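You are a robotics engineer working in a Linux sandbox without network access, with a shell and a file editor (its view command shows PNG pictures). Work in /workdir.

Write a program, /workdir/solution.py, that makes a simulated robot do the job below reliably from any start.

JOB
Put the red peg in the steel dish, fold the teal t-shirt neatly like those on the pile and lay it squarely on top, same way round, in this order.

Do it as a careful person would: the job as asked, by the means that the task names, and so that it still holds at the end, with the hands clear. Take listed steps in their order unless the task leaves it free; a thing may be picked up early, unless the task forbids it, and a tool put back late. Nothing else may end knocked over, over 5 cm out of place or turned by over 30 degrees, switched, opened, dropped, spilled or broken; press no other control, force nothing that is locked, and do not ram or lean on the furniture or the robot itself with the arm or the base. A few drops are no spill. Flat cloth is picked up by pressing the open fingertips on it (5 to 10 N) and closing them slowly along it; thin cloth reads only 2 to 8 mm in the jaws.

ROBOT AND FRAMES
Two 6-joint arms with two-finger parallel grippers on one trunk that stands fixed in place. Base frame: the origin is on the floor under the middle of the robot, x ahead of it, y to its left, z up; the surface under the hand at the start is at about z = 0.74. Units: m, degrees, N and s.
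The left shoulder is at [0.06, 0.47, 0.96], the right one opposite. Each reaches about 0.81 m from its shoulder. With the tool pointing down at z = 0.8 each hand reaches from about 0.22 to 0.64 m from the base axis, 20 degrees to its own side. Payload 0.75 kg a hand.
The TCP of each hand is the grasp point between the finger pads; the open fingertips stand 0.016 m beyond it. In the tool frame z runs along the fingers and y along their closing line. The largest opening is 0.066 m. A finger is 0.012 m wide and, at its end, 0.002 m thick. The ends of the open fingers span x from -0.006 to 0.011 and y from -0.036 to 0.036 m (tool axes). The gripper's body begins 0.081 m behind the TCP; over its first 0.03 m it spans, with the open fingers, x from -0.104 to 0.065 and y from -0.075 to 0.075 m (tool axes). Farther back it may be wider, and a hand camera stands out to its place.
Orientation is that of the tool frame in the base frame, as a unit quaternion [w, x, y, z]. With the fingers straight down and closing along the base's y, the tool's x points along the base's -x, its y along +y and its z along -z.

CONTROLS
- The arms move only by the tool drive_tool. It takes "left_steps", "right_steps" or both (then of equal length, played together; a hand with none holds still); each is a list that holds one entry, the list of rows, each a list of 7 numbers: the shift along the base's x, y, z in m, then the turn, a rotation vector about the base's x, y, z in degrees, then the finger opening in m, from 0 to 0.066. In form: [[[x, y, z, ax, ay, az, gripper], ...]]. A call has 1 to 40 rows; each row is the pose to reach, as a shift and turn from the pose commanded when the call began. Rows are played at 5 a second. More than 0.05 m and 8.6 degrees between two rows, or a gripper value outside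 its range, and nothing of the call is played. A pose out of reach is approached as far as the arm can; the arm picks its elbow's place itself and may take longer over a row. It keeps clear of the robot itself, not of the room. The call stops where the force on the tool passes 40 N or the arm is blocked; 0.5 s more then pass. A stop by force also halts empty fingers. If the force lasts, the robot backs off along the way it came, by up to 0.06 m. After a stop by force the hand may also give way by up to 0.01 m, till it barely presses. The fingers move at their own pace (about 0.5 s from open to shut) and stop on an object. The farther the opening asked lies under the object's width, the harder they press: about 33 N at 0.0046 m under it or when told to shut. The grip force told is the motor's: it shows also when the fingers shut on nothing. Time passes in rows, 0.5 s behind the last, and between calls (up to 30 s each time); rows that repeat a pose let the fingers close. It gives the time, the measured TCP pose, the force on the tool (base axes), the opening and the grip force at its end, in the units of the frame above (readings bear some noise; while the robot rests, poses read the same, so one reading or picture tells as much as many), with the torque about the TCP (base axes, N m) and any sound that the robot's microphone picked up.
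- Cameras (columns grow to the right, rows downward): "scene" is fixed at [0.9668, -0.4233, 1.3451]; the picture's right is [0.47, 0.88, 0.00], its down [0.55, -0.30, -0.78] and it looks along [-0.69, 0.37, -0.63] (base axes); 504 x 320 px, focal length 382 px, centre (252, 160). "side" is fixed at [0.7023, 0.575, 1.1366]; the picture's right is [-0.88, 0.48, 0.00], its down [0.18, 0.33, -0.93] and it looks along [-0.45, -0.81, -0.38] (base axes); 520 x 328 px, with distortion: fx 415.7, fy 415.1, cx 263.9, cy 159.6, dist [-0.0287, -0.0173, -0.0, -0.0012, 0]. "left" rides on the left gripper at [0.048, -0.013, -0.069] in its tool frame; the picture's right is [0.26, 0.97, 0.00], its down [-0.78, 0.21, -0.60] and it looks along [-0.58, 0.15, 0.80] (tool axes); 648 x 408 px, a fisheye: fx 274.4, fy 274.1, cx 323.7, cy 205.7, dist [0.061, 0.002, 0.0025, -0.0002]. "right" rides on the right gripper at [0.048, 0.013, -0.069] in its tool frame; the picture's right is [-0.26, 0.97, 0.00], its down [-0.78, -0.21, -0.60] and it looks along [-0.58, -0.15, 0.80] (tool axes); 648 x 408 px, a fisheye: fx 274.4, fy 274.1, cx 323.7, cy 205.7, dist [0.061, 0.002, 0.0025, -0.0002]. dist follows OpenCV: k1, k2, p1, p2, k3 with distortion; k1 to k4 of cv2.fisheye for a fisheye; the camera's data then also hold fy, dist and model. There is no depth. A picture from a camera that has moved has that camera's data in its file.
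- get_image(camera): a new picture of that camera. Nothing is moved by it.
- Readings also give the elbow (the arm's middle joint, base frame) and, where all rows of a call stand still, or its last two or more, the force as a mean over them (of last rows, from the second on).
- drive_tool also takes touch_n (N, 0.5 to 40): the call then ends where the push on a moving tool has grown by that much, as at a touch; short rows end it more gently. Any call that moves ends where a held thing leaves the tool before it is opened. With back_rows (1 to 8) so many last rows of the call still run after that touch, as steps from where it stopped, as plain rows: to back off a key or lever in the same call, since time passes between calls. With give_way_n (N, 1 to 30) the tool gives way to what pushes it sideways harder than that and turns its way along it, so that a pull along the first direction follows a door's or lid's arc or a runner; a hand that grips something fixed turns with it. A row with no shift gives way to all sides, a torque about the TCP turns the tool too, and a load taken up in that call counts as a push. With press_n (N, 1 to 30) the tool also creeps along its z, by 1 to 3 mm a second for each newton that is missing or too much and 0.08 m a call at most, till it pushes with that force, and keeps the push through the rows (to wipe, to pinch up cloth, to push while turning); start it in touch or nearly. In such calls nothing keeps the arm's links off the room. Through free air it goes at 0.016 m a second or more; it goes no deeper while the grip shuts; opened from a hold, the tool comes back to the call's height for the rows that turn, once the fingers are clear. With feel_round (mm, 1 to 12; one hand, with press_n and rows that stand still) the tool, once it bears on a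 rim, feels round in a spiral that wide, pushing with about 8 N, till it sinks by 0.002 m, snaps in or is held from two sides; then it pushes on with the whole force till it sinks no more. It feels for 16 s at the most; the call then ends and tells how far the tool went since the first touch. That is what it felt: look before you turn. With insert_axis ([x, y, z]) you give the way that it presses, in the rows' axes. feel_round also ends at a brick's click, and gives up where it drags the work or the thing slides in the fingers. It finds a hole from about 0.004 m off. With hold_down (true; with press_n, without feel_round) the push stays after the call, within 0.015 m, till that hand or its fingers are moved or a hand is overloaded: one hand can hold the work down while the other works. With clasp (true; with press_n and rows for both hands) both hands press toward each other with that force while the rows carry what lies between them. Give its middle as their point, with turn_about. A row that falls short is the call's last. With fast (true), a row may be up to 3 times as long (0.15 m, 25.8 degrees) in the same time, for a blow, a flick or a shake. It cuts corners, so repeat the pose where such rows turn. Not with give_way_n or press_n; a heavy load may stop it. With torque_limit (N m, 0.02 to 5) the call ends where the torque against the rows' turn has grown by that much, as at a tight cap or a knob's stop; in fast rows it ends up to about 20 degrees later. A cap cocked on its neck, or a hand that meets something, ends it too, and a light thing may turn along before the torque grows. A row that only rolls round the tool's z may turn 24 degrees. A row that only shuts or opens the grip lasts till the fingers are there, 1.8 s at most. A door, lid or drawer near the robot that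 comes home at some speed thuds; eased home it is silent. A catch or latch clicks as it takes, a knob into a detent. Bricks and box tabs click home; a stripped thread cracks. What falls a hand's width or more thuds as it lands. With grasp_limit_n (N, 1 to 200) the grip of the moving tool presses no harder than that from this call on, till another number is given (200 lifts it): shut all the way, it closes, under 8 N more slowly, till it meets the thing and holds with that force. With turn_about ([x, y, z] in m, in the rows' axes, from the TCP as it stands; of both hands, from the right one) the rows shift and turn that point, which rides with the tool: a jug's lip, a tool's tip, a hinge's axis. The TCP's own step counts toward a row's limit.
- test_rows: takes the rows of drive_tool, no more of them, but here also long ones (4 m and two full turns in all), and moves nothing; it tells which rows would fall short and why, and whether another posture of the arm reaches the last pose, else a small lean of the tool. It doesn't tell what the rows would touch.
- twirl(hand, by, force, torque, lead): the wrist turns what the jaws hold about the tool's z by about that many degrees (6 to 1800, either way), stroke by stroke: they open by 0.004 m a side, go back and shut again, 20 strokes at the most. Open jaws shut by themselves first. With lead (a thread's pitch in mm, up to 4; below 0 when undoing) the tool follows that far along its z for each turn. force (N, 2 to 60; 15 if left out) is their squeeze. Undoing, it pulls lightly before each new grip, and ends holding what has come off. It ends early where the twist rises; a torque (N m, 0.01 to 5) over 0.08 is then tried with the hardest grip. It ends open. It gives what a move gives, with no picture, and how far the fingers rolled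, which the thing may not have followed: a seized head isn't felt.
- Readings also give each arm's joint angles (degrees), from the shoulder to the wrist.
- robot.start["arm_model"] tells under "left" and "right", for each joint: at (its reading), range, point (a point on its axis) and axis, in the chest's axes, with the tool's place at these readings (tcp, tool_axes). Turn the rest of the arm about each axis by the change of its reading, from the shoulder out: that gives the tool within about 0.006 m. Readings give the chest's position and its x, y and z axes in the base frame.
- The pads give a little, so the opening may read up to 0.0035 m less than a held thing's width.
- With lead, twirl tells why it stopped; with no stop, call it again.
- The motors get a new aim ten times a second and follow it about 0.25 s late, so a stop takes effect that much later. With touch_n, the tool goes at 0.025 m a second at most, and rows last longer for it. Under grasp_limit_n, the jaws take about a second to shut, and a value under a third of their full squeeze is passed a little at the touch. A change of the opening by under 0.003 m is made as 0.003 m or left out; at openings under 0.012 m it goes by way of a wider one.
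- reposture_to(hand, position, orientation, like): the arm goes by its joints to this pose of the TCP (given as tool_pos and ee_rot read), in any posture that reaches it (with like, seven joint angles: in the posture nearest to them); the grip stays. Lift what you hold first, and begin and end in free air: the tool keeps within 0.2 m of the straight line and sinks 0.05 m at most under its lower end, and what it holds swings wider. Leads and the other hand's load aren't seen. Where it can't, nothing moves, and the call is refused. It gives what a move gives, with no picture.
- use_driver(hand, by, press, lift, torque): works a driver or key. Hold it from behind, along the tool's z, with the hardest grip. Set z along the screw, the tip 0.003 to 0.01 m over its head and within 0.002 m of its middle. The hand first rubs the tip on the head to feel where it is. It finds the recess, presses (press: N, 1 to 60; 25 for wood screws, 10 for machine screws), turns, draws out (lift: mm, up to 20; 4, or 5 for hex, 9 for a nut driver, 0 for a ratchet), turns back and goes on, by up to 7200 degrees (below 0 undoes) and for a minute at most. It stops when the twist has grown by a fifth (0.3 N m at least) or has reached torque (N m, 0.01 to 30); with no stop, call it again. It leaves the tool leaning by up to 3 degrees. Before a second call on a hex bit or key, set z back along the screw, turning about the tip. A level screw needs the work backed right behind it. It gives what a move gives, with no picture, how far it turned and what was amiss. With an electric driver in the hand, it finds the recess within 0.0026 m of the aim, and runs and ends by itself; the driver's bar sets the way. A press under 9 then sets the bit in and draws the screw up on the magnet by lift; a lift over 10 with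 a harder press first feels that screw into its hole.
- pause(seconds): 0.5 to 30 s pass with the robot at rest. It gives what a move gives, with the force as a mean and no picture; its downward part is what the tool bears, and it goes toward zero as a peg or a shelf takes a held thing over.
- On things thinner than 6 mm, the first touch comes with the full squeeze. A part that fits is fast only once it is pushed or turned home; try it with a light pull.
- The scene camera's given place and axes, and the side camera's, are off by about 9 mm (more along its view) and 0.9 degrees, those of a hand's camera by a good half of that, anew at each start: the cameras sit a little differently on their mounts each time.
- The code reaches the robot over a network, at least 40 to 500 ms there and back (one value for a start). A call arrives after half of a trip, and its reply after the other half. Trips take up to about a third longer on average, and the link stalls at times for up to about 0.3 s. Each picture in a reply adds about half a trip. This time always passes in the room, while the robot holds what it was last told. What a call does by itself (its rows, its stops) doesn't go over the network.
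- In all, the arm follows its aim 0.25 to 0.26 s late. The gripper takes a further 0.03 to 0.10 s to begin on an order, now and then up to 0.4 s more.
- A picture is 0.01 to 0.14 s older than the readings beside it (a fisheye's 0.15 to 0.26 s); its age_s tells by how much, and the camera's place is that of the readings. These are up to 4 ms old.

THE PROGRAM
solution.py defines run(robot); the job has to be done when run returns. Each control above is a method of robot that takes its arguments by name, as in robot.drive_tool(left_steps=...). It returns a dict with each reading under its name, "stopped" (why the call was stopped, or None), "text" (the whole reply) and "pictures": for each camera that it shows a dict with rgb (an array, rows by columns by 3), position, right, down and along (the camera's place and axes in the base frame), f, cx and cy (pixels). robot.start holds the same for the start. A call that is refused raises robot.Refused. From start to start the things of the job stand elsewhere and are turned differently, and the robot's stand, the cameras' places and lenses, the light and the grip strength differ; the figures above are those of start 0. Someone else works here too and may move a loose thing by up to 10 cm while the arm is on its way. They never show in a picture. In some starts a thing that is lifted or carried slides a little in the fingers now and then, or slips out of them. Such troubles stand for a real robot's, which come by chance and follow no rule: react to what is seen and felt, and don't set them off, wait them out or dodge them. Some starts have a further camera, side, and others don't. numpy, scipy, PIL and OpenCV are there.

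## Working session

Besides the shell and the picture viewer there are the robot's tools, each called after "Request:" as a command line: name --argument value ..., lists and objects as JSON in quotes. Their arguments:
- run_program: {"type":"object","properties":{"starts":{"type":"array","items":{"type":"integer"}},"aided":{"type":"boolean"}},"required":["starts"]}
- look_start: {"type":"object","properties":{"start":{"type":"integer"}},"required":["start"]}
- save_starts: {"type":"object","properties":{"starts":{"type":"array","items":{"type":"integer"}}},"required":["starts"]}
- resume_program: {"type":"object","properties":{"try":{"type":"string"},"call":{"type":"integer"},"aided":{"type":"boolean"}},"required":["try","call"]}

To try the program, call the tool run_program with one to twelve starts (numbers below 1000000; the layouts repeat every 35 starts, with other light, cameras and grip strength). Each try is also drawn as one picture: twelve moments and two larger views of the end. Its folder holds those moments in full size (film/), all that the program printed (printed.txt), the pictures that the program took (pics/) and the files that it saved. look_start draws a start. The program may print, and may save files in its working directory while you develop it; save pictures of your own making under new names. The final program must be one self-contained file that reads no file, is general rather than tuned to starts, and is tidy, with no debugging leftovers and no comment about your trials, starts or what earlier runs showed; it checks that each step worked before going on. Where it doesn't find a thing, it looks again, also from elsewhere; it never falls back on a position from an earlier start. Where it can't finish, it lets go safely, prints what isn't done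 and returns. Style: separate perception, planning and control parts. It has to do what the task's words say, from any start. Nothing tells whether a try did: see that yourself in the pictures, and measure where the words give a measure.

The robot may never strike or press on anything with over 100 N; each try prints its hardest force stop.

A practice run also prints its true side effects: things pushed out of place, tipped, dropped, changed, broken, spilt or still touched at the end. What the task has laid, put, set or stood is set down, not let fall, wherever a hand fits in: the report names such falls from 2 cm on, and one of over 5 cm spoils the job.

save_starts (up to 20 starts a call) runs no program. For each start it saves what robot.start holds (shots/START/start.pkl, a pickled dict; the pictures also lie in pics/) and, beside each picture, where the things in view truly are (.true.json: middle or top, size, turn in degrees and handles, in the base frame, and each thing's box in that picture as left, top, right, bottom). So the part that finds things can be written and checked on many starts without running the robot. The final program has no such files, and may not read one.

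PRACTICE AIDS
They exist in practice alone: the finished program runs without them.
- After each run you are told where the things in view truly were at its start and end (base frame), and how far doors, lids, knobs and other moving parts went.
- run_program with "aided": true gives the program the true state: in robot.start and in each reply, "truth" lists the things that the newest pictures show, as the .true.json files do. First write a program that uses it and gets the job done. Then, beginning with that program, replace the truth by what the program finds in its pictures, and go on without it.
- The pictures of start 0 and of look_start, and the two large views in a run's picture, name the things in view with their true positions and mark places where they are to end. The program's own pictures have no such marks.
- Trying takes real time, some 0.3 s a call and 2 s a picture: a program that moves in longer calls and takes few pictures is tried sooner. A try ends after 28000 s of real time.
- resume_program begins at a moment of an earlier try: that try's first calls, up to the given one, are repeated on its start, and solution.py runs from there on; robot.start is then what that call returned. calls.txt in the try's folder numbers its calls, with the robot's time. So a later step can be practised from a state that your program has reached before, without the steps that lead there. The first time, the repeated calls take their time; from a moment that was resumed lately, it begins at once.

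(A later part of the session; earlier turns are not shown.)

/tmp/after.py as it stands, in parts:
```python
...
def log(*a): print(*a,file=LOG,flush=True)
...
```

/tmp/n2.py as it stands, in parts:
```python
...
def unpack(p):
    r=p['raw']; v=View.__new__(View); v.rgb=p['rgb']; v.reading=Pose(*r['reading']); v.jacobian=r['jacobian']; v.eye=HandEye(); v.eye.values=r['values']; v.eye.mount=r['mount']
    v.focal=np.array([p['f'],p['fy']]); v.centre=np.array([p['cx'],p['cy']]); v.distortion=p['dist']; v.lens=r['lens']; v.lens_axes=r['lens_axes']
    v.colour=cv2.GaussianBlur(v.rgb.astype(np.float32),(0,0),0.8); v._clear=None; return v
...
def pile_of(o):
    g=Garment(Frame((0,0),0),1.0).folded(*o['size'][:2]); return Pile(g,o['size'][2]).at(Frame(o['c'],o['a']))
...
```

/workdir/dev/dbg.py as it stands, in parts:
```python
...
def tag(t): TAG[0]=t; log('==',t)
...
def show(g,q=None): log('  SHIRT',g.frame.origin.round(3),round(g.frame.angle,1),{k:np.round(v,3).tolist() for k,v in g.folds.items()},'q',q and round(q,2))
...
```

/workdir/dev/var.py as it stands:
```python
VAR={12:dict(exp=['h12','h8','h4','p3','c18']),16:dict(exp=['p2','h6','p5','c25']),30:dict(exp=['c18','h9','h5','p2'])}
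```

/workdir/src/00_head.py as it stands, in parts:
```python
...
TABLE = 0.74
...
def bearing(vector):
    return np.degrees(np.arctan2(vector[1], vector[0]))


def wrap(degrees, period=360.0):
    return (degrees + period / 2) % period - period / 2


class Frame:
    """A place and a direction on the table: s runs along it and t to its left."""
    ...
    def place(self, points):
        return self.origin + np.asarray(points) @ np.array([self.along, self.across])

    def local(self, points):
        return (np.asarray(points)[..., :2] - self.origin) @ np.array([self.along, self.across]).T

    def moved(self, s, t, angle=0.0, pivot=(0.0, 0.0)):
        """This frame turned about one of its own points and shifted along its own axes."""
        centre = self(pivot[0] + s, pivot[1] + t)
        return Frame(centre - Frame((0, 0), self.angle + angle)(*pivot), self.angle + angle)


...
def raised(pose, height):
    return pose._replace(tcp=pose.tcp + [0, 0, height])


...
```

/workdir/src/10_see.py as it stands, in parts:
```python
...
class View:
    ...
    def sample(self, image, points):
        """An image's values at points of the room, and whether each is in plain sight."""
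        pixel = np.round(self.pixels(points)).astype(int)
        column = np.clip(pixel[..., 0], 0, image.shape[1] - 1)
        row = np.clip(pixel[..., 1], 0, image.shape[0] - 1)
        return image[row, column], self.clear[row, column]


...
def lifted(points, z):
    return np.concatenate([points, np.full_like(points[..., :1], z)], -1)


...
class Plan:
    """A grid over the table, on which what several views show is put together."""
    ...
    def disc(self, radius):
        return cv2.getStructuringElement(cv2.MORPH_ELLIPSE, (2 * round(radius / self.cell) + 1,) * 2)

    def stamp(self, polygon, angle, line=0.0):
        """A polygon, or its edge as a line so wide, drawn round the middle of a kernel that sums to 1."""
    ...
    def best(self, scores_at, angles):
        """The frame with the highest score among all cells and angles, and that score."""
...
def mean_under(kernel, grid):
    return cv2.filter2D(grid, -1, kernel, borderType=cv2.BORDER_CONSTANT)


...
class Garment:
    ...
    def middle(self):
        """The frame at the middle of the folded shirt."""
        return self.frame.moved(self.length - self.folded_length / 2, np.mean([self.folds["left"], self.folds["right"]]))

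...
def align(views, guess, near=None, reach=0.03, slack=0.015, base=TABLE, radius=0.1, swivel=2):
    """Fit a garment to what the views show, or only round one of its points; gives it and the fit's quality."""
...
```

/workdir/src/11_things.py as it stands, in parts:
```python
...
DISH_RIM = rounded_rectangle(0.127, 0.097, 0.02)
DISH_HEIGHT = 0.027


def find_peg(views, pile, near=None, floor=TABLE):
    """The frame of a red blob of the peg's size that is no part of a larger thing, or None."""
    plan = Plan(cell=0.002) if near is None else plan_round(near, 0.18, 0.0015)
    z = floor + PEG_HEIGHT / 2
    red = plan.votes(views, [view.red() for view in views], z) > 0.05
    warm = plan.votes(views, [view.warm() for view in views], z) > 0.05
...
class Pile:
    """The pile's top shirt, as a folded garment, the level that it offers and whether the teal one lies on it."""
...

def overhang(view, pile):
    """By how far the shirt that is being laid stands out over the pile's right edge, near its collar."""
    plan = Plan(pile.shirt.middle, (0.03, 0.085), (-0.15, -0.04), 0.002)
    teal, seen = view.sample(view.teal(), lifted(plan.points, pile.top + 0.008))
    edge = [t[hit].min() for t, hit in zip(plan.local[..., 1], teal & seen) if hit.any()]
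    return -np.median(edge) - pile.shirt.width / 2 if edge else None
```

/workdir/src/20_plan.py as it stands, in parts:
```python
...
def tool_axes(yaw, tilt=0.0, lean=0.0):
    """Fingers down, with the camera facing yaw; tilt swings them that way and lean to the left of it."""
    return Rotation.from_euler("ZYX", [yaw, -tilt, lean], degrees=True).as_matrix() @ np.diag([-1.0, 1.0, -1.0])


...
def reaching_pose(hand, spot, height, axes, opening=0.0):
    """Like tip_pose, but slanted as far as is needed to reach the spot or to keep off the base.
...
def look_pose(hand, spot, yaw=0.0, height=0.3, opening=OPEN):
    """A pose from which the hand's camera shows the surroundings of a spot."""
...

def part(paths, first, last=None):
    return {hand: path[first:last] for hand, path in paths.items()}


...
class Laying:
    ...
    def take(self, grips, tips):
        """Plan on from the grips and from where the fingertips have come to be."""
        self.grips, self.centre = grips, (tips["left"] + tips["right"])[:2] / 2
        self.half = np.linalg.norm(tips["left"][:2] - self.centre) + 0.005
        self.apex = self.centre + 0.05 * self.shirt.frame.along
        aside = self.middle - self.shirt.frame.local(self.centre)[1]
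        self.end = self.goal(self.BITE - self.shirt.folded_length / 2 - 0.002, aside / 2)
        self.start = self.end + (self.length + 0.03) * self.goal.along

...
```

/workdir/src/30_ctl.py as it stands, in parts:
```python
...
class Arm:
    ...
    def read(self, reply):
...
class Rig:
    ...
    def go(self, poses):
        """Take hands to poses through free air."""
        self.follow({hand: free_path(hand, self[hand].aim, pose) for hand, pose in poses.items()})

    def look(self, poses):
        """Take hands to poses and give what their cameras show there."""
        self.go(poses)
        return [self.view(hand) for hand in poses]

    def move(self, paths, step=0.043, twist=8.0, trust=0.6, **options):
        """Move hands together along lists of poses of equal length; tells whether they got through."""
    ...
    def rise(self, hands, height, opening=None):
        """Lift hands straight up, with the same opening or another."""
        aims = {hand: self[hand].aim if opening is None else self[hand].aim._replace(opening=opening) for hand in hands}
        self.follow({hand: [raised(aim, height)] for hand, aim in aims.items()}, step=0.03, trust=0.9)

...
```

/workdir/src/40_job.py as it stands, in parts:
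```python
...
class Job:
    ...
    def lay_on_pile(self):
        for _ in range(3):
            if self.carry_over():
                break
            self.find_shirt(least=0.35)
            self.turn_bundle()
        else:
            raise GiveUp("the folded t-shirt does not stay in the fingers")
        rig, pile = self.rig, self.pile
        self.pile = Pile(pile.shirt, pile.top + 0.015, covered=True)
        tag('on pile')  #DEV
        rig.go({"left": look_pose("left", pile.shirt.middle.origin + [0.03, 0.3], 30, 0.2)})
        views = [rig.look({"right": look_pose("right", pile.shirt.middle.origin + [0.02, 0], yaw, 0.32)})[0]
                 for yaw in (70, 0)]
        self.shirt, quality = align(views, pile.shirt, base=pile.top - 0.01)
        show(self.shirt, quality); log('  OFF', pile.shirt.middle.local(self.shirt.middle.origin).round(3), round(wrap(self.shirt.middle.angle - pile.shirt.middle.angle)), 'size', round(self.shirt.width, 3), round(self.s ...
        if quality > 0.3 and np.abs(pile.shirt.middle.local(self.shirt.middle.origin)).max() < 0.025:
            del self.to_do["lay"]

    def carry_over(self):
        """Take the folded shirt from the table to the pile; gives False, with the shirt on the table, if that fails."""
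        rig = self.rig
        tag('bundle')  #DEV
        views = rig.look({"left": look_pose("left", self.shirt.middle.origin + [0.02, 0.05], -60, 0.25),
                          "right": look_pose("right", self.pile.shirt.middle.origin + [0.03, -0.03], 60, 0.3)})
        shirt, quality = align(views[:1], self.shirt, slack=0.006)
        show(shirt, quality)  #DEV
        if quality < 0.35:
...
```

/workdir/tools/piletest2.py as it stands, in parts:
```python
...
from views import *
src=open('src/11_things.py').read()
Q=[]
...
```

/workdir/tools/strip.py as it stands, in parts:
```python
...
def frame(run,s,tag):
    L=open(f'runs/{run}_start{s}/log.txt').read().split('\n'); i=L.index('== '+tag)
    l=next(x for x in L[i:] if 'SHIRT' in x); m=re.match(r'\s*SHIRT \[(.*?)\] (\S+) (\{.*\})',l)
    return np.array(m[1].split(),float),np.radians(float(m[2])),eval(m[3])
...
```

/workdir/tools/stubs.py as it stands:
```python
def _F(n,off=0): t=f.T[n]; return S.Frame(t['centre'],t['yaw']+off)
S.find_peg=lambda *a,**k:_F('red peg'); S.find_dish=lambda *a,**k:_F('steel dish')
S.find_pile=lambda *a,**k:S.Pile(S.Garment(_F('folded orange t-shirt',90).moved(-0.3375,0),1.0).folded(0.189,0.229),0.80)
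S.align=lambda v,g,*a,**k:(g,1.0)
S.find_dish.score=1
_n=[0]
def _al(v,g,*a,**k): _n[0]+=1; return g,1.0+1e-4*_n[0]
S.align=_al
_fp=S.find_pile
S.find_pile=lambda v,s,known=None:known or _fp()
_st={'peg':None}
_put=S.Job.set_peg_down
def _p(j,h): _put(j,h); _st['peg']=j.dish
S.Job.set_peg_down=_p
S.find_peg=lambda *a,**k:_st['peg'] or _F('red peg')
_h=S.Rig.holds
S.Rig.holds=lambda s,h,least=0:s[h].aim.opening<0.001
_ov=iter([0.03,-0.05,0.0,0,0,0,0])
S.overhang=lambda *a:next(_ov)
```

View /workdir/viz/m1.png

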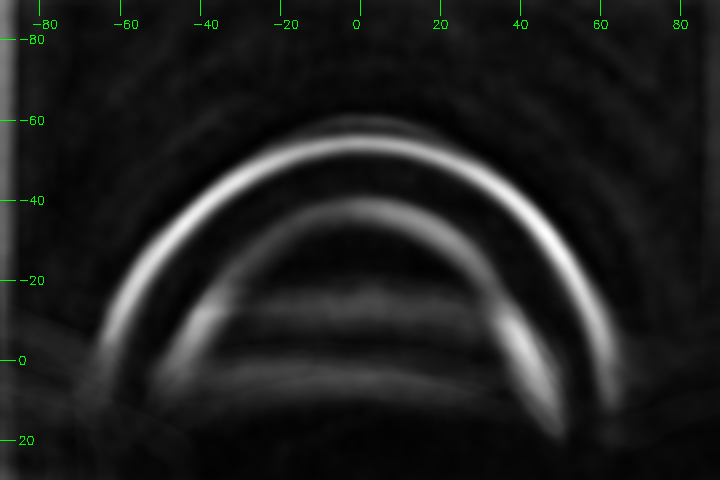

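```bash
cd /workdir; cat > /tmp/n7.py <<'EOF'
import sys; sys.path.insert(0,'/tmp')
from n2 import *
HALF=np.array([(-0.054,0),(-0.0505,0.02),(-0.038,0.04),(-0.027,0.05),(-0.009,0.061),(-0.006,0.041),(-0.023,0.03),(-0.032,0.02),(-0.038,0)])
BAND=np.vstack([HALF,HALF[-2:0:-1]*[1,-1]])
def collar2(views,pile,line=0.004,cap=0.12,cell=0.0013,z=0.012):
    plan = Plan(pile.shirt.middle, (-0.02, 0.17), (-0.13, 0.13), cell)
    points = lifted(plan.points, pile.top + z); dark=0
    for view in views:
        light = cv2.GaussianBlur(np.log(view.sample(view.colour[..., 1], points)[0] + 10), (0, 0), 0.8)
        teal,seen=view.sample(view.teal(), points)
        inside = cv2.erode((teal&seen).astype(np.uint8), plan.disc(0.004))
        dark = dark+np.minimum(cv2.morphologyEx(light, cv2.MORPH_BLACKHAT, plan.disc(0.005)),cap) * inside
    fr,sc=plan.best(lambda a:mean_under(plan.stamp(BAND,a,line),dark),pile.shirt.middle.angle+np.arange(-12,13,4))
    return pile.shirt.middle.local(fr.origin),sc/dark[inside>0].mean(),fr.angle-pile.shirt.middle.angle
if __name__=='__main__':
  V=[(o,[unpack(t) for t in o['top']],pile_of(o)) for o in D]
  for i,kw in ((0,dict()),(1,dict()),(0,dict(line=0.003)),(0,dict(cap=0.08)),(0,dict(cap=0.08,line=0.005)),(0,dict(cell=0.002)),(1,dict(cap=0.08,z=0.016)),(0,dict(cap=0.08,z=0.016))):
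    R=[]
    for o,v,p in V:
        n=p.shirt.middle.local(o['E']['teal t-shirt']['neck']); c,sc,a=collar2(v[i:i+1],p,**kw); R.append([*(c-n)*1e3,sc])
    R=np.array(R); print(i,kw,'median',np.median(R,0).round(1),'sd',R.std(0).round(1),'min score',R[:,2].min().round(1),[(V[i][0]['name'],R[i].round(1).tolist()) for i in np.where(abs(R[:,1]-np.median(R[:,1]))>8)[0]])
EOF
python3 /tmp/n7.py
```

```text
0 {} median [ 0.6 -0.1  3.9] sd [5.  4.  0.6] min score 2.2 [('023/11', [-3.1, 8.6, 3.9]), ('024/22', [-0.8, -8.9, 3.1]), ('028/47', [-4.2, -8.2, 4.6])]
1 {} median [-0.6 -1.1  3.6] sd [4.9 3.2 0.7] min score 1.6 []
0 {'line': 0.003} median [ 0.6 -0.1  4.5] sd [5.1 4.3 0.7] min score 2.6 [('023/11', [-3.1, 8.6, 4.6]), ('024/22', [-0.8, -10.2, 3.7]), ('028/47', [-4.2, -8.2, 5.4])]
0 {'cap': 0.08} median [ 0.5 -0.2  3.7] sd [5.  4.1 0.5] min score 2.3 [('023/11', [-3.1, 8.6, 3.5]), ('023/8', [8.5, 7.8, 3.9]), ('024/22', [-0.8, -8.9, 3.1]), ('028/51', [6.0, 7.8, 3.4])]
0 {'cap': 0.08, 'line': 0.005} median [ 0.5 -0.2  3.7] sd [5.  4.1 0.5] min score 2.3 [('023/11', [-3.1, 8.6, 3.5]), ('023/8', [8.5, 7.8, 3.9]), ('024/22', [-0.8, -8.9, 3.1]), ('028/51', [6.0, 7.8, 3.4])]
0 {'cell': 0.002} median [0.8 0.5 4.5] sd [5.  4.  0.9] min score 2.5 [('024/22', [0.2, -9.1, 3.3])]
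1 {'cap': 0.08, 'z': 0.016} median [-1.8 -0.9  3.4] sd [5.  3.2 0.6] min score 1.7 []
0 {'cap': 0.08, 'z': 0.016} median [ 0.1 -0.2  3.7] sd [5.  3.8 0.5] min score 2.3 [('024/22', [-0.8, -8.9, 3.0])]
```

```bash
cd /workdir; cat > /tmp/n8.py <<'EOF'
import sys; sys.path.insert(0,'/tmp')
from n7 import *
def out_by(view,pile,side,z=0.008,s=(0.03,0.085)):
    plan=Plan(pile.shirt.middle,s,(-0.16,0.16),0.002)
    teal,seen=view.sample(view.teal(),lifted(plan.points,pile.top+z))
    edge=[t[hit].max() for t,hit in zip(plan.local[...,1]*side,teal&seen) if hit.any()]
    return (np.median(edge)-pile.shirt.width/2)*1e3 if edge else np.nan
R=[]
for o in D:
    p=pile_of(o); v=[unpack(t) for t in o['top']]; E=o['E']; t=E['teal t-shirt']
    k=E.get('folded orange t-shirt')
    if not k: print(o['name'],list(E)); continue
    F=Frame(k['centre'],k['yaw']+90); F=F if abs(wrap(F.angle-p.shirt.middle.angle))<90 else F.moved(0,0,180)
    n=F.local(t['neck']); c=[collar2([x],p)[0] for x in v]
    sh,q=align(v,p.shirt,base=p.top-0.01); O=p.shirt.middle.local(sh.frame.place(sh.outline)); 
    ed=np.r_[O[:,0].max()-p.shirt.folded_length/2,-O[:,0].min()-p.shirt.folded_length/2,O[:,1].max()-p.shirt.width/2,-O[:,1].min()-p.shirt.width/2]*1e3
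    R.append([*(c[0]-n),*(c[1]-n),*((c[0]+c[1])/2-n)])
    print(o['name'].ljust(8),'true',(n*1e3).round(),'seen',((c[0]+c[1])*500).round(),'q %.2f'%q,'fit edges',ed.round(),'out',np.round([out_by(x,p,s) for s in (1,-1) for x in v]),'size',o['size'])
R=np.array(R)*1e3; print(np.median(R,0).round(1),R.std(0).round(1),abs(R).max(0).round(1))
EOF
python3 /tmp/n8.py
```

```text
022/0    true [109.  21.] seen [108.  20.] q 0.80 fit edges [15. -5. 17. 24.] out [14. 16. 24. 22.] size [0.18  0.221 0.797]
022/1    true [109. -63.] seen [110. -68.] q 0.60 fit edges [25.  4. 13. 21.] out [19.  6. 20. 16.] size [0.179 0.222 0.793]
022/10   true [115.  17.] seen [118.  16.] q 0.83 fit edges [ 17.  -2.  23. -12.] out [ 23.  21. -13. -11.] size [0.178 0.225 0.799]
022/11   true [102. -31.] seen [105. -33.] q 0.79 fit edges [15.  3. -4. 32.] out [-0. -3. 27. 30.] size [0.181 0.223 0.8  ]
022/3    true [112. -21.] seen [111. -26.] q 0.84 fit edges [16. -7. 11. 18.] out [13. 12. 15. 15.] size [0.178 0.22  0.8  ]
022/4    true [116.   4.] seen [122.  -0.] q 0.82 fit edges [ 15. -10.  18.  19.] out [16. 18. 19. 18.] size [0.181 0.229 0.791]
022/5    true [115.  16.] seen [117.  15.] q 0.84 fit edges [ 19. -12.  20.  16.] out [20. 16. 12. 14.] size [0.176 0.228 0.802]
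022/6    true [113. -31.] seen [111. -32.] q 0.97 fit edges [ 18. -11.  20.  28.] out [19. 17. 23. 27.] size [0.178 0.221 0.796]
022/7    true [110.  -5.] seen [115.  -4.] q 0.83 fit edges [13.  3. -9.  2.] out [-5. -9.  3.  3.] size [0.182 0.227 0.796]
022/8    true [115.  17.] seen [119.  19.] q 0.79 fit edges [18. -7. 20. -4.] out [18.  2. -4. -2.] size [0.18  0.224 0.802]
022/9    true [119.   7.] seen [122.   6.] q 0.72 fit edges [15. -3. 18. 17.] out [ 17. -13.  -4.   0.] size [0.179 0.223 0.796]
023/0    true [119.   2.] seen [122.  -1.] q 0.90 fit edges [19. -6. 15. 18.] out [15. 17. 12. 12.] size [0.179 0.221 0.796]
023/1    true [112. -12.] seen [109. -11.] q 0.84 fit edges [16. -5. 11. 16.] out [17.  1. 14. 16.] size [0.179 0.222 0.793]
023/10   true [98.  1.] seen [98. -0.] q 0.87 fit edges [ 4.  1. 15. 10.] out [13. 15.  8. 11.] size [0.178 0.226 0.799]
023/11   true [88. -6.] seen [89. -3.] q 0.85 fit edges [-4.  9.  2.  9.] out [ 4.  0.  7. 12.] size [0.18  0.223 0.8  ]
023/2    true [108.  -8.] seen [102. -11.] q 0.82 fit edges [14. -5. 18. 19.] out [12. 16. 15. 13.] size [0.181 0.222 0.793]
023/4    true [110.  -8.] seen [111.  -7.] q 0.89 fit edges [14. -9. 19. 16.] out [20. 24. 13. 13.] size [0.181 0.228 0.792]
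023/5    true [114.  23.] seen [118.  20.] q 0.82 fit edges [21. -0. 21.  7.] out [18. 16.  2.  2.] size [0.176 0.228 0.801]
023/6    true [110.   0.] seen [107.   1.] q 1.00 fit edges [11. -7. 11. 10.] out [11.  9.  7. 11.] size [0.178 0.221 0.795]
023/7    true [90. -8.] seen [ 95. -14.] q 0.98 fit edges [-5. 11. -7. 18.] out [-5. -7. 16. 17.] size [0.182 0.227 0.796]
023/8    true [103.  19.] seen [107.  21.] q 0.75 fit edges [ 6. -7.  8. 13.] out [ 8.  2. 12. 14.] size [0.18  0.224 0.803]
023/9    true [115.  18.] seen [115.  15.] q 0.84 fit edges [14. -6. 19. 17.] out [21. 16. 14. 14.] size [0.179 0.223 0.796]
024/12   true [107.  35.] seen [107.  36.] q 0.80 fit edges [15.  1. 24.  2.] out [25. 21.  2.  6.] size [0.175 0.22  0.8  ]
024/13   true [119. -26.] seen [122. -28.] q 0.81 fit edges [18. -6. 12. 16.] out [15. 17. 11. 12.] size [0.179 0.222 0.797]
024/14   true [107.  33.] seen [103.  31.] q 0.74 fit edges [13.  3. 12. 17.] out [ 6. 12. 20. 18.] size [0.184 0.224 0.793]
024/15   true [115. -16.] seen [117. -18.] q 0.70 fit edges [19. -6.  4. 11.] out [14. 14.  7.  9.] size [0.176 0.22  0.799]
024/16   true [121. -14.] seen [132. -17.] q 0.80 fit edges [16. -2. 17.  3.] out [18. 18.  3.  5.] size [0.181 0.222 0.798]
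024/17   true [112.  10.] seen [110.   6.] q 0.85 fit edges [18. -3.  7. 15.] out [ 5.  7. 14. 12.] size [0.183 0.224 0.792]
024/18   true [103.  -7.] seen [110.  -5.] q 0.81 fit edges [ 6.  1. 14.  5.] out [14. 13.  2.  6.] size [0.176 0.228 0.802]
024/19   true [110. -15.] seen [110. -19.] q 0.98 fit edges [13.  2.  7. 12.] out [7. 9. 8. 8.] size [0.179 0.222 0.798]
024/20   true [118.  -7.] seen [122.  -5.] q 0.75 fit edges [20. -5.  2.  4.] out [14. -2.  2.  4.] size [0.18  0.223 0.792]
024/21   true [107.  -6.] seen [105.  -5.] q 0.85 fit edges [12. -6.  7.  5.] out [9. 7. 3. 3.] size [0.178 0.22  0.798]
024/22   true [118.  -3.] seen [120.  -7.] q 0.77 fit edges [21. -7. -1. 21.] out [ 0.  2. 22. 18.] size [0.18  0.222 0.799]
024/23   true [108. -24.] seen [ 98. -27.] q 0.81 fit edges [16. -3. -4. 24.] out [-1. -1. 20. 18.] size [0.179 0.217 0.798]
025/0    true [92. 22.] seen [89. 22.] q 0.90 fit edges [-3. 11. 14. -5.] out [15. 15. -6. -6.] size [0.179 0.221 0.796]
025/24   true [106.  17.] seen [104.  16.] q 0.84 fit edges [16.  0. 14.  6.] out [15. 12.  5.  4.] size [0.179 0.221 0.796]
025/25   true [111.   9.] seen [112.   8.] q 0.76 fit edges [10. -1. 14. -4.] out [15.  3. -5.  0.] size [0.175 0.22  0.802]
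025/26   true [103.  20.] seen [104.  19.] q 0.84 fit edges [11. -3. 10.  6.] out [10.  9.  5.  5.] size [0.178 0.221 0.798]
025/27   true [119.   1.] seen [125.  -0.] q 0.82 fit edges [ 18. -10.  14.  19.] out [16. 16. 16. 20.] size [0.18  0.221 0.8  ]
025/28   true [117.   3.] seen [118.   1.] q 0.92 fit edges [11.  1. 19. 22.] out [16. 20. 21. 17.] size [0.181 0.223 0.795]
025/29   true [119.  -3.] seen [126.  -1.] q 0.89 fit edges [13. -4.  9.  2.] out [11. 11.  0.  4.] size [0.183 0.222 0.798]
025/30   true [ 97. -11.] seen [ 94. -15.] q 0.86 fit edges [ 3.  8.  8. 13.] out [ 8. 11. 11.  9.] size [0.182 0.219 0.801]
025/31   true [108.   2.] seen [113.   1.] q 0.99 fit edges [ 8.  2. -4.  5.] out [-2. -6.  4.  4.] size [0.18  0.222 0.795]
025/32   true [ 85. -21.] seen [ 81. -26.] q 0.80 fit edges [-9. 38.  3. 17.] out [-9. -9. 16. 14.] size [0.179 0.223 0.793]
025/33   true [113.   2.] seen [117.  -2.] q 0.84 fit edges [14. -2.  7. 10.] out [8. 8. 5. 7.] size [0.181 0.225 0.799]
025/34   true [109.   6.] seen [110.   5.] q 0.89 fit edges [10. -6. 15.  3.] out [17. 15.  3.  7.] size [0.178 0.225 0.795]
027/36   true [112. -20.] seen [112. -23.] q 0.77 fit edges [17.  2. 24. 17.] out [29. 37. 15. 15.] size [0.178 0.223 0.796]
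027/62   true [111.   9.] seen [109.   8.] q 0.86 fit edges [13.  5. 24. 10.] out [25. 21.  8. 14.] size [0.175 0.221 0.802]
027/64   true [113.  -6.] seen [113. -10.] q 0.91 fit edges [17.  8. -2.  9.] out [3. 1. 6. 8.] size [0.179 0.223 0.797]
028/47   true [117.  -1.] seen [117.  -3.] q 0.86 fit edges [20.  4.  5. 17.] out [ 6.  8. 16. 14.] size [0.18  0.222 0.791]
028/51   true [88. 12.] seen [92. 13.] q 0.85 fit edges [-9. 10.  7.  5.] out [8. 6. 6. 6.] size [0.176 0.221 0.797]
028/65   true [107. -19.] seen [103. -23.] q 0.85 fit edges [11.  3. 10. 10.] out [11. 13.  6.  8.] size [0.179 0.219 0.799]
[ 2.  -0.8 -0.  -1.9  1.  -1.1] [4.3 2.7 3.3 2.1 3.7 2.2] [12.6  5.  10.   6.2 11.3  5.5]
```

```bash
cd /workdir; cp -r src src_old28; python3 - <<'EOF'
import re
p='src/11_things.py'; s=open(p).read()
a=s.index('def overhang(')
s=s[:a]+'''def overhang(view, pile, side=-1):
    """By how far the shirt on the pile stands out over its left (1) or right (-1) edge, near the collar; or None."""
    plan = Plan(pile.shirt.middle, (0.03, 0.085), (-0.15, 0.15), 0.002)
    teal, seen = view.sample(view.teal(), lifted(plan.points, pile.top + 0.008))
    out = side * plan.local[..., 1]
    edge = [row[hit].max() for row, hit in zip(out, teal & seen & (out > 0.04)) if hit.any()]
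    return np.median(edge) - pile.shirt.width / 2 if edge else None


def find_collar(views, pile):
    """Where the nape of the shirt on the pile lies from the pile's middle, by the collar's dark seams; or None."""
    middle = pile.shirt.middle
    plan = Plan(middle, (-0.02, 0.17), (-0.13, 0.13), 0.0013)
    points, found = lifted(plan.points, pile.top + 0.012), []
    for view in views:
        light = cv2.GaussianBlur(np.log(view.sample(view.colour[..., 1], points)[0] + 10), (0, 0), 0.8)
        cloth = cv2.erode(np.logical_and(*view.sample(view.teal(), points)).astype(np.uint8), plan.disc(0.004))
        dark = np.minimum(cv2.morphologyEx(light, cv2.MORPH_BLACKHAT, plan.disc(0.005)), 0.12) * cloth
        nape, score = plan.best(lambda angle: mean_under(plan.stamp(COLLAR, angle, 0.004), dark),
                                middle.angle + np.arange(-12, 13, 4))
        if score * cloth.sum() > 1.8 * dark.sum():
            found.append(middle.local(nape.origin))
    return np.mean(found, 0) if found else None


def misfit(views, pile):
    """By how far the edges of the shirt on the pile lie from the pile's own, at most."""
    shirt, quality = align(views, pile.shirt, base=pile.top - 0.01)
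    outline = pile.shirt.middle.local(shirt.frame.place(shirt.outline))
    half = np.array([pile.shirt.folded_length, pile.shirt.width]) / 2
    sides = [overhang(views[0], pile, side) or 0.0 for side in (1, -1)]
    edges = np.r_[outline.max(0) - half, -outline.min(0) - half, sides] - ROUNDING
    show(shirt, quality); log('  OFF edges', (edges * 1e3).round())  #DEV
    return np.abs(edges).max() if quality > 0.3 else np.inf

'''
s=s.replace('''DISH_HEIGHT = 0.027
''','''DISH_HEIGHT = 0.027
# The ribbed band of a collar's front, from the nape.
HALF_COLLAR = np.array([(-0.054, 0), (-0.0505, 0.02), (-0.038, 0.04), (-0.027, 0.05), (-0.009, 0.061),
                        (-0.006, 0.041), (-0.023, 0.03), (-0.032, 0.02), (-0.038, 0)])
COLLAR = np.vstack([HALF_COLLAR, HALF_COLLAR[-2:0:-1] * [1, -1]])
# The pile's shirts have rounded edges, which reach so far beyond its fitted outline.
ROUNDING = 0.005
''')
open(p,'w').write(s)

p='src/20_plan.py'; s=open(p).read()
s=s.replace('''def part(paths''','''def collar_miss(pile, nape):
    """How far the nape of the shirt on the pile is from its place."""
    return np.array([pile.shirt.folded_length / 2 - 0.008, 0]) - nape


def stroke_path(pile, nape, height):
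    """A light stroke of the open fingertips below the collar, which draws it to its place on the pile."""
    middle, start = pile.shirt.middle, nape * [1, 0.8] - [0.05, 0]
    # The cloth follows the fingers only in part, and is drawn on, not pushed into creases.
    shift = np.clip(1.3 * collar_miss(pile, nape) - [0.005, 0], (-0.012, -0.045), (0.03, 0.045))
    return [reaching_pose("right", middle(*(start + share * shift)), pile.top - TABLE + height, tool_axes(middle.angle), 0.05)
            for share in np.linspace(0, 1, 6)]


def part(paths''')
s=s.replace("self.shirt.folded_length / 2 - 0.002, aside / 2)","self.shirt.folded_length / 2 - 0.006, aside / 2)")
open(p,'w').write(s)

p='src/40_job.py'; s=open(p).read()
a=s.index("        rig, pile = self.rig, self.pile\n        self.pile = Pile(pile.shirt"); b=s.index("    def carry_over")
s=s[:a]+'''        bare, self.pile = self.pile, Pile(self.pile.shirt, self.pile.top + 0.015, covered=True)
        if self.square_up(bare):
            del self.to_do["lay"]

    def square_up(self, pile):
        """Stroke the collar to its place, lower each time that it stays behind; tells whether the shirt lies well."""
        rig, middle = self.rig, pile.shirt.middle
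        rig.go({"left": look_pose("left", middle.origin + [0.03, 0.3], 30, 0.2)})
        height, before = 0.012, None
        for strokes_left in range(4, -1, -1):
            tag('on pile')  #DEV
            views = [rig.look({"right": look_pose("right", middle.origin + [0.02, 0], yaw, 0.32)})[0] for yaw in (70, 0)]
            nape = find_collar(views, pile)
            log('  NAPE', nape is not None and (nape * 1e3).round(), 'height', height); state(self); [log('  END', t) for t in rig.shown.get('truth', []) if 'shirt' in t['name']]  #DEV
            if nape is None:
                return False
            forward, aside = collar_miss(pile, nape)
            if not strokes_left or forward < 0.015 and abs(aside) < 0.013:
                break
            if before is not None and np.linalg.norm(nape - before) < 0.007:
                height -= 0.003
            path, before = stroke_path(pile, nape, height), nape
            tag('stroke')  #DEV
            rig.go({"right": raised(path[0], 0.06)})
            rig.move({"right": raised(path[0], 0.025)})
            if rig.move({"right": path[0]}, step=0.01, trust=0.0):
                rig.move({"right": path}, trust=0.0)
            rig.rise(["right"], 0.06)
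        return max(misfit(views, pile), abs(aside)) < 0.025

'''+s[b:]
open(p,'w').write(s)
EOF
cat >> dev/dbg.py <<'EOF'
def state(j):
    rig=j.rig; E={t['name']:t for t in rig.shown.get('truth',[]) if 'shirt' in t['name']}
    if 'teal t-shirt' not in E: return
    o=E.get('folded orange t-shirt'); F=Frame(o['centre'],o['yaw']+90) if o else j.pile.shirt.middle; t=E['teal t-shirt']
    F=F if abs(wrap(F.angle-j.pile.shirt.middle.angle))<90 else F.moved(0,0,180)
    f=lambda p:'(%4.0f %4.0f %3.0f)'%(*F.local(p)*1e3,p[2]*1e3-802)
    C=sorted(t['corners'],key=lambda p:bearing(F.local(p)))
    log('  EXP neck',f(t['neck']),'cor',*map(f,C),'top',round(t['top_z']*1e3-802),[(E[k]['centre'][:2],E[k]['yaw']) for k in E if 'teal' not in k and 'yellow' not in k])
EOF
cat >> tools/stubs.py <<'EOF'
_nc=iter([S.np.array(x) for x in ((0.11,0.035),(0.11,0.033),(0.085,-0.03),(0.105,0.002))])
S.find_collar=lambda *a:next(_nc)
S.misfit=lambda *a:0.01
EOF
echo 'VAR={}' > dev/var.py; tools/mk.sh dev/var.py; cat tools/dry.py | head -40; python3 tools/dry.py 0 12 16 | tail -30
```

```text
# offline check: perfect robot, perception stubbed out
import sys,os,pickle,numpy as np,importlib.util,json,glob
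from scipy.spatial.transform import Rotation as Rot
class Fake:
    class Refused(Exception): pass
    def __init__(s,k,S):
        s.start=pickle.load(open(f'/workdir/shots/{k}/start.pkl','rb')); s.T={}; s.S=S
        for f in glob.glob(f'/workdir/shots/{k}/pics/*.true.json'):
            for t in json.load(open(f))['things']: s.T[t['name']]=t
        s.r=dict(s.start); s.r['text']=''; s.r['stopped']=None; s.K={h:S.Chain(s.start,h) for h in S.HANDS}
    def drive_tool(s,left_steps=None,right_steps=None,**kw):
        r=dict(s.r); tr={}
        for h,st in(('left',left_steps),('right',right_steps)):
            q=r[h+'_ee_rot']; R=Rot.from_quat([*q[1:],q[0]]); p=np.array(r[h+'_tool_pos']); tr[h]=[(p,R)]*40
            if st:
                a=np.array(st[0]); n=len(a); assert n<=40
                assert np.linalg.norm(np.diff(np.vstack([np.zeros(3),a[:,:3]]),axis=0),axis=1).max()<=0.05
                tr[h]=[(p+x[:3],Rot.from_rotvec(x[3:6],degrees=True)*R) for x in a]
                j=np.array(r[h+'_joint angles'])[[0,1,3,4,5,6]]
                for p,R in tr[h][::3]+tr[h][-1:]: j=s.K[h].inverse(s.S.Pose(p,R.as_matrix(),0),j)[0]
                r[h+'_joint angles']=np.insert(j,2,0)
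                r[h+'_tool_pos']=p.tolist(); q=R.as_quat(); r[h+'_ee_rot']=[q[3],*q[:3]]; r[h+'_width']=max(0.003,a[-1,6])
        B=np.array([[x,y,z] for x,yy in((-0.104,0.04),(-0.07,0.04),(-0.03,0.075),(0,0.075),(0.035,0.075),(0.065,0.035)) for y in(-yy,-yy/2,0,yy/2,yy) for z in(-0.081,-0.105,-0.13,-0.15)]+[[0,y,z] for y in(-.036,.036) for z in(0.016,-0.03)])
        g=min(np.linalg.norm((tr['left'][i][0]+tr['left'][i][1].apply(B))[:,None]-(tr['right'][i][0]+tr['right'][i][1].apply(B)),axis=-1).min() for i in range(n))
        if g<0.035: s.S.log('  HANDS CLOSE',round(g,3))
        r['clock']+=n*0.2+0.6; s.r=r; return r
    def get_image(s,camera): return {'pictures':s.start['pictures'],'text':''}
    def pause(s,seconds): return s.r
for k in map(int,sys.argv[1].split(',')):
    os.chdir('/tmp'); sp=importlib.util.spec_from_file_location('S','/workdir/solution.py'); S=importlib.util.module_from_spec(sp); sp.loader.exec_module(S)
    f=Fake(k,S); sh=f.T['teal t-shirt']; oc=np.array(sh['own_corners'])[:,:2]; hem=(oc[0]+oc[1])/2
    S.Arm.LAG=np.zeros(6); S.dump=lambda:0; S.find_mount=lambda v:np.zeros(3); S.FAKE=f
    S.calibrate=lambda v,e:(S.Garment(S.Frame(hem,S.bearing(np.array(sh['neck'][:2])-hem)),1.0),1.0)
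    S.align=lambda v,g,**k:(g,1.0); S.search=lambda v,g,*a,**k:(g,1.0)
    if os.path.exists('/workdir/tools/stubs.py'): exec(open('/workdir/tools/stubs.py').read())
    S.run(f); t=''; bad={}
    for l in open('/tmp/log.txt').read().split('\n'):
        if l.startswith('=='): t=l
        if l.startswith(('  UNR','  PLA','  TAB','  HAN','  WRI','  ROL')): bad.setdefault((t,*l.split()[:2]),[]).append(l)
    print('start',k,'clock %.0f'%f.r['clock']); [print('  ',k[0],len(b),b[len(b)//2]) for k,b in bad.items()]
Done.
start 0 clock 329
```

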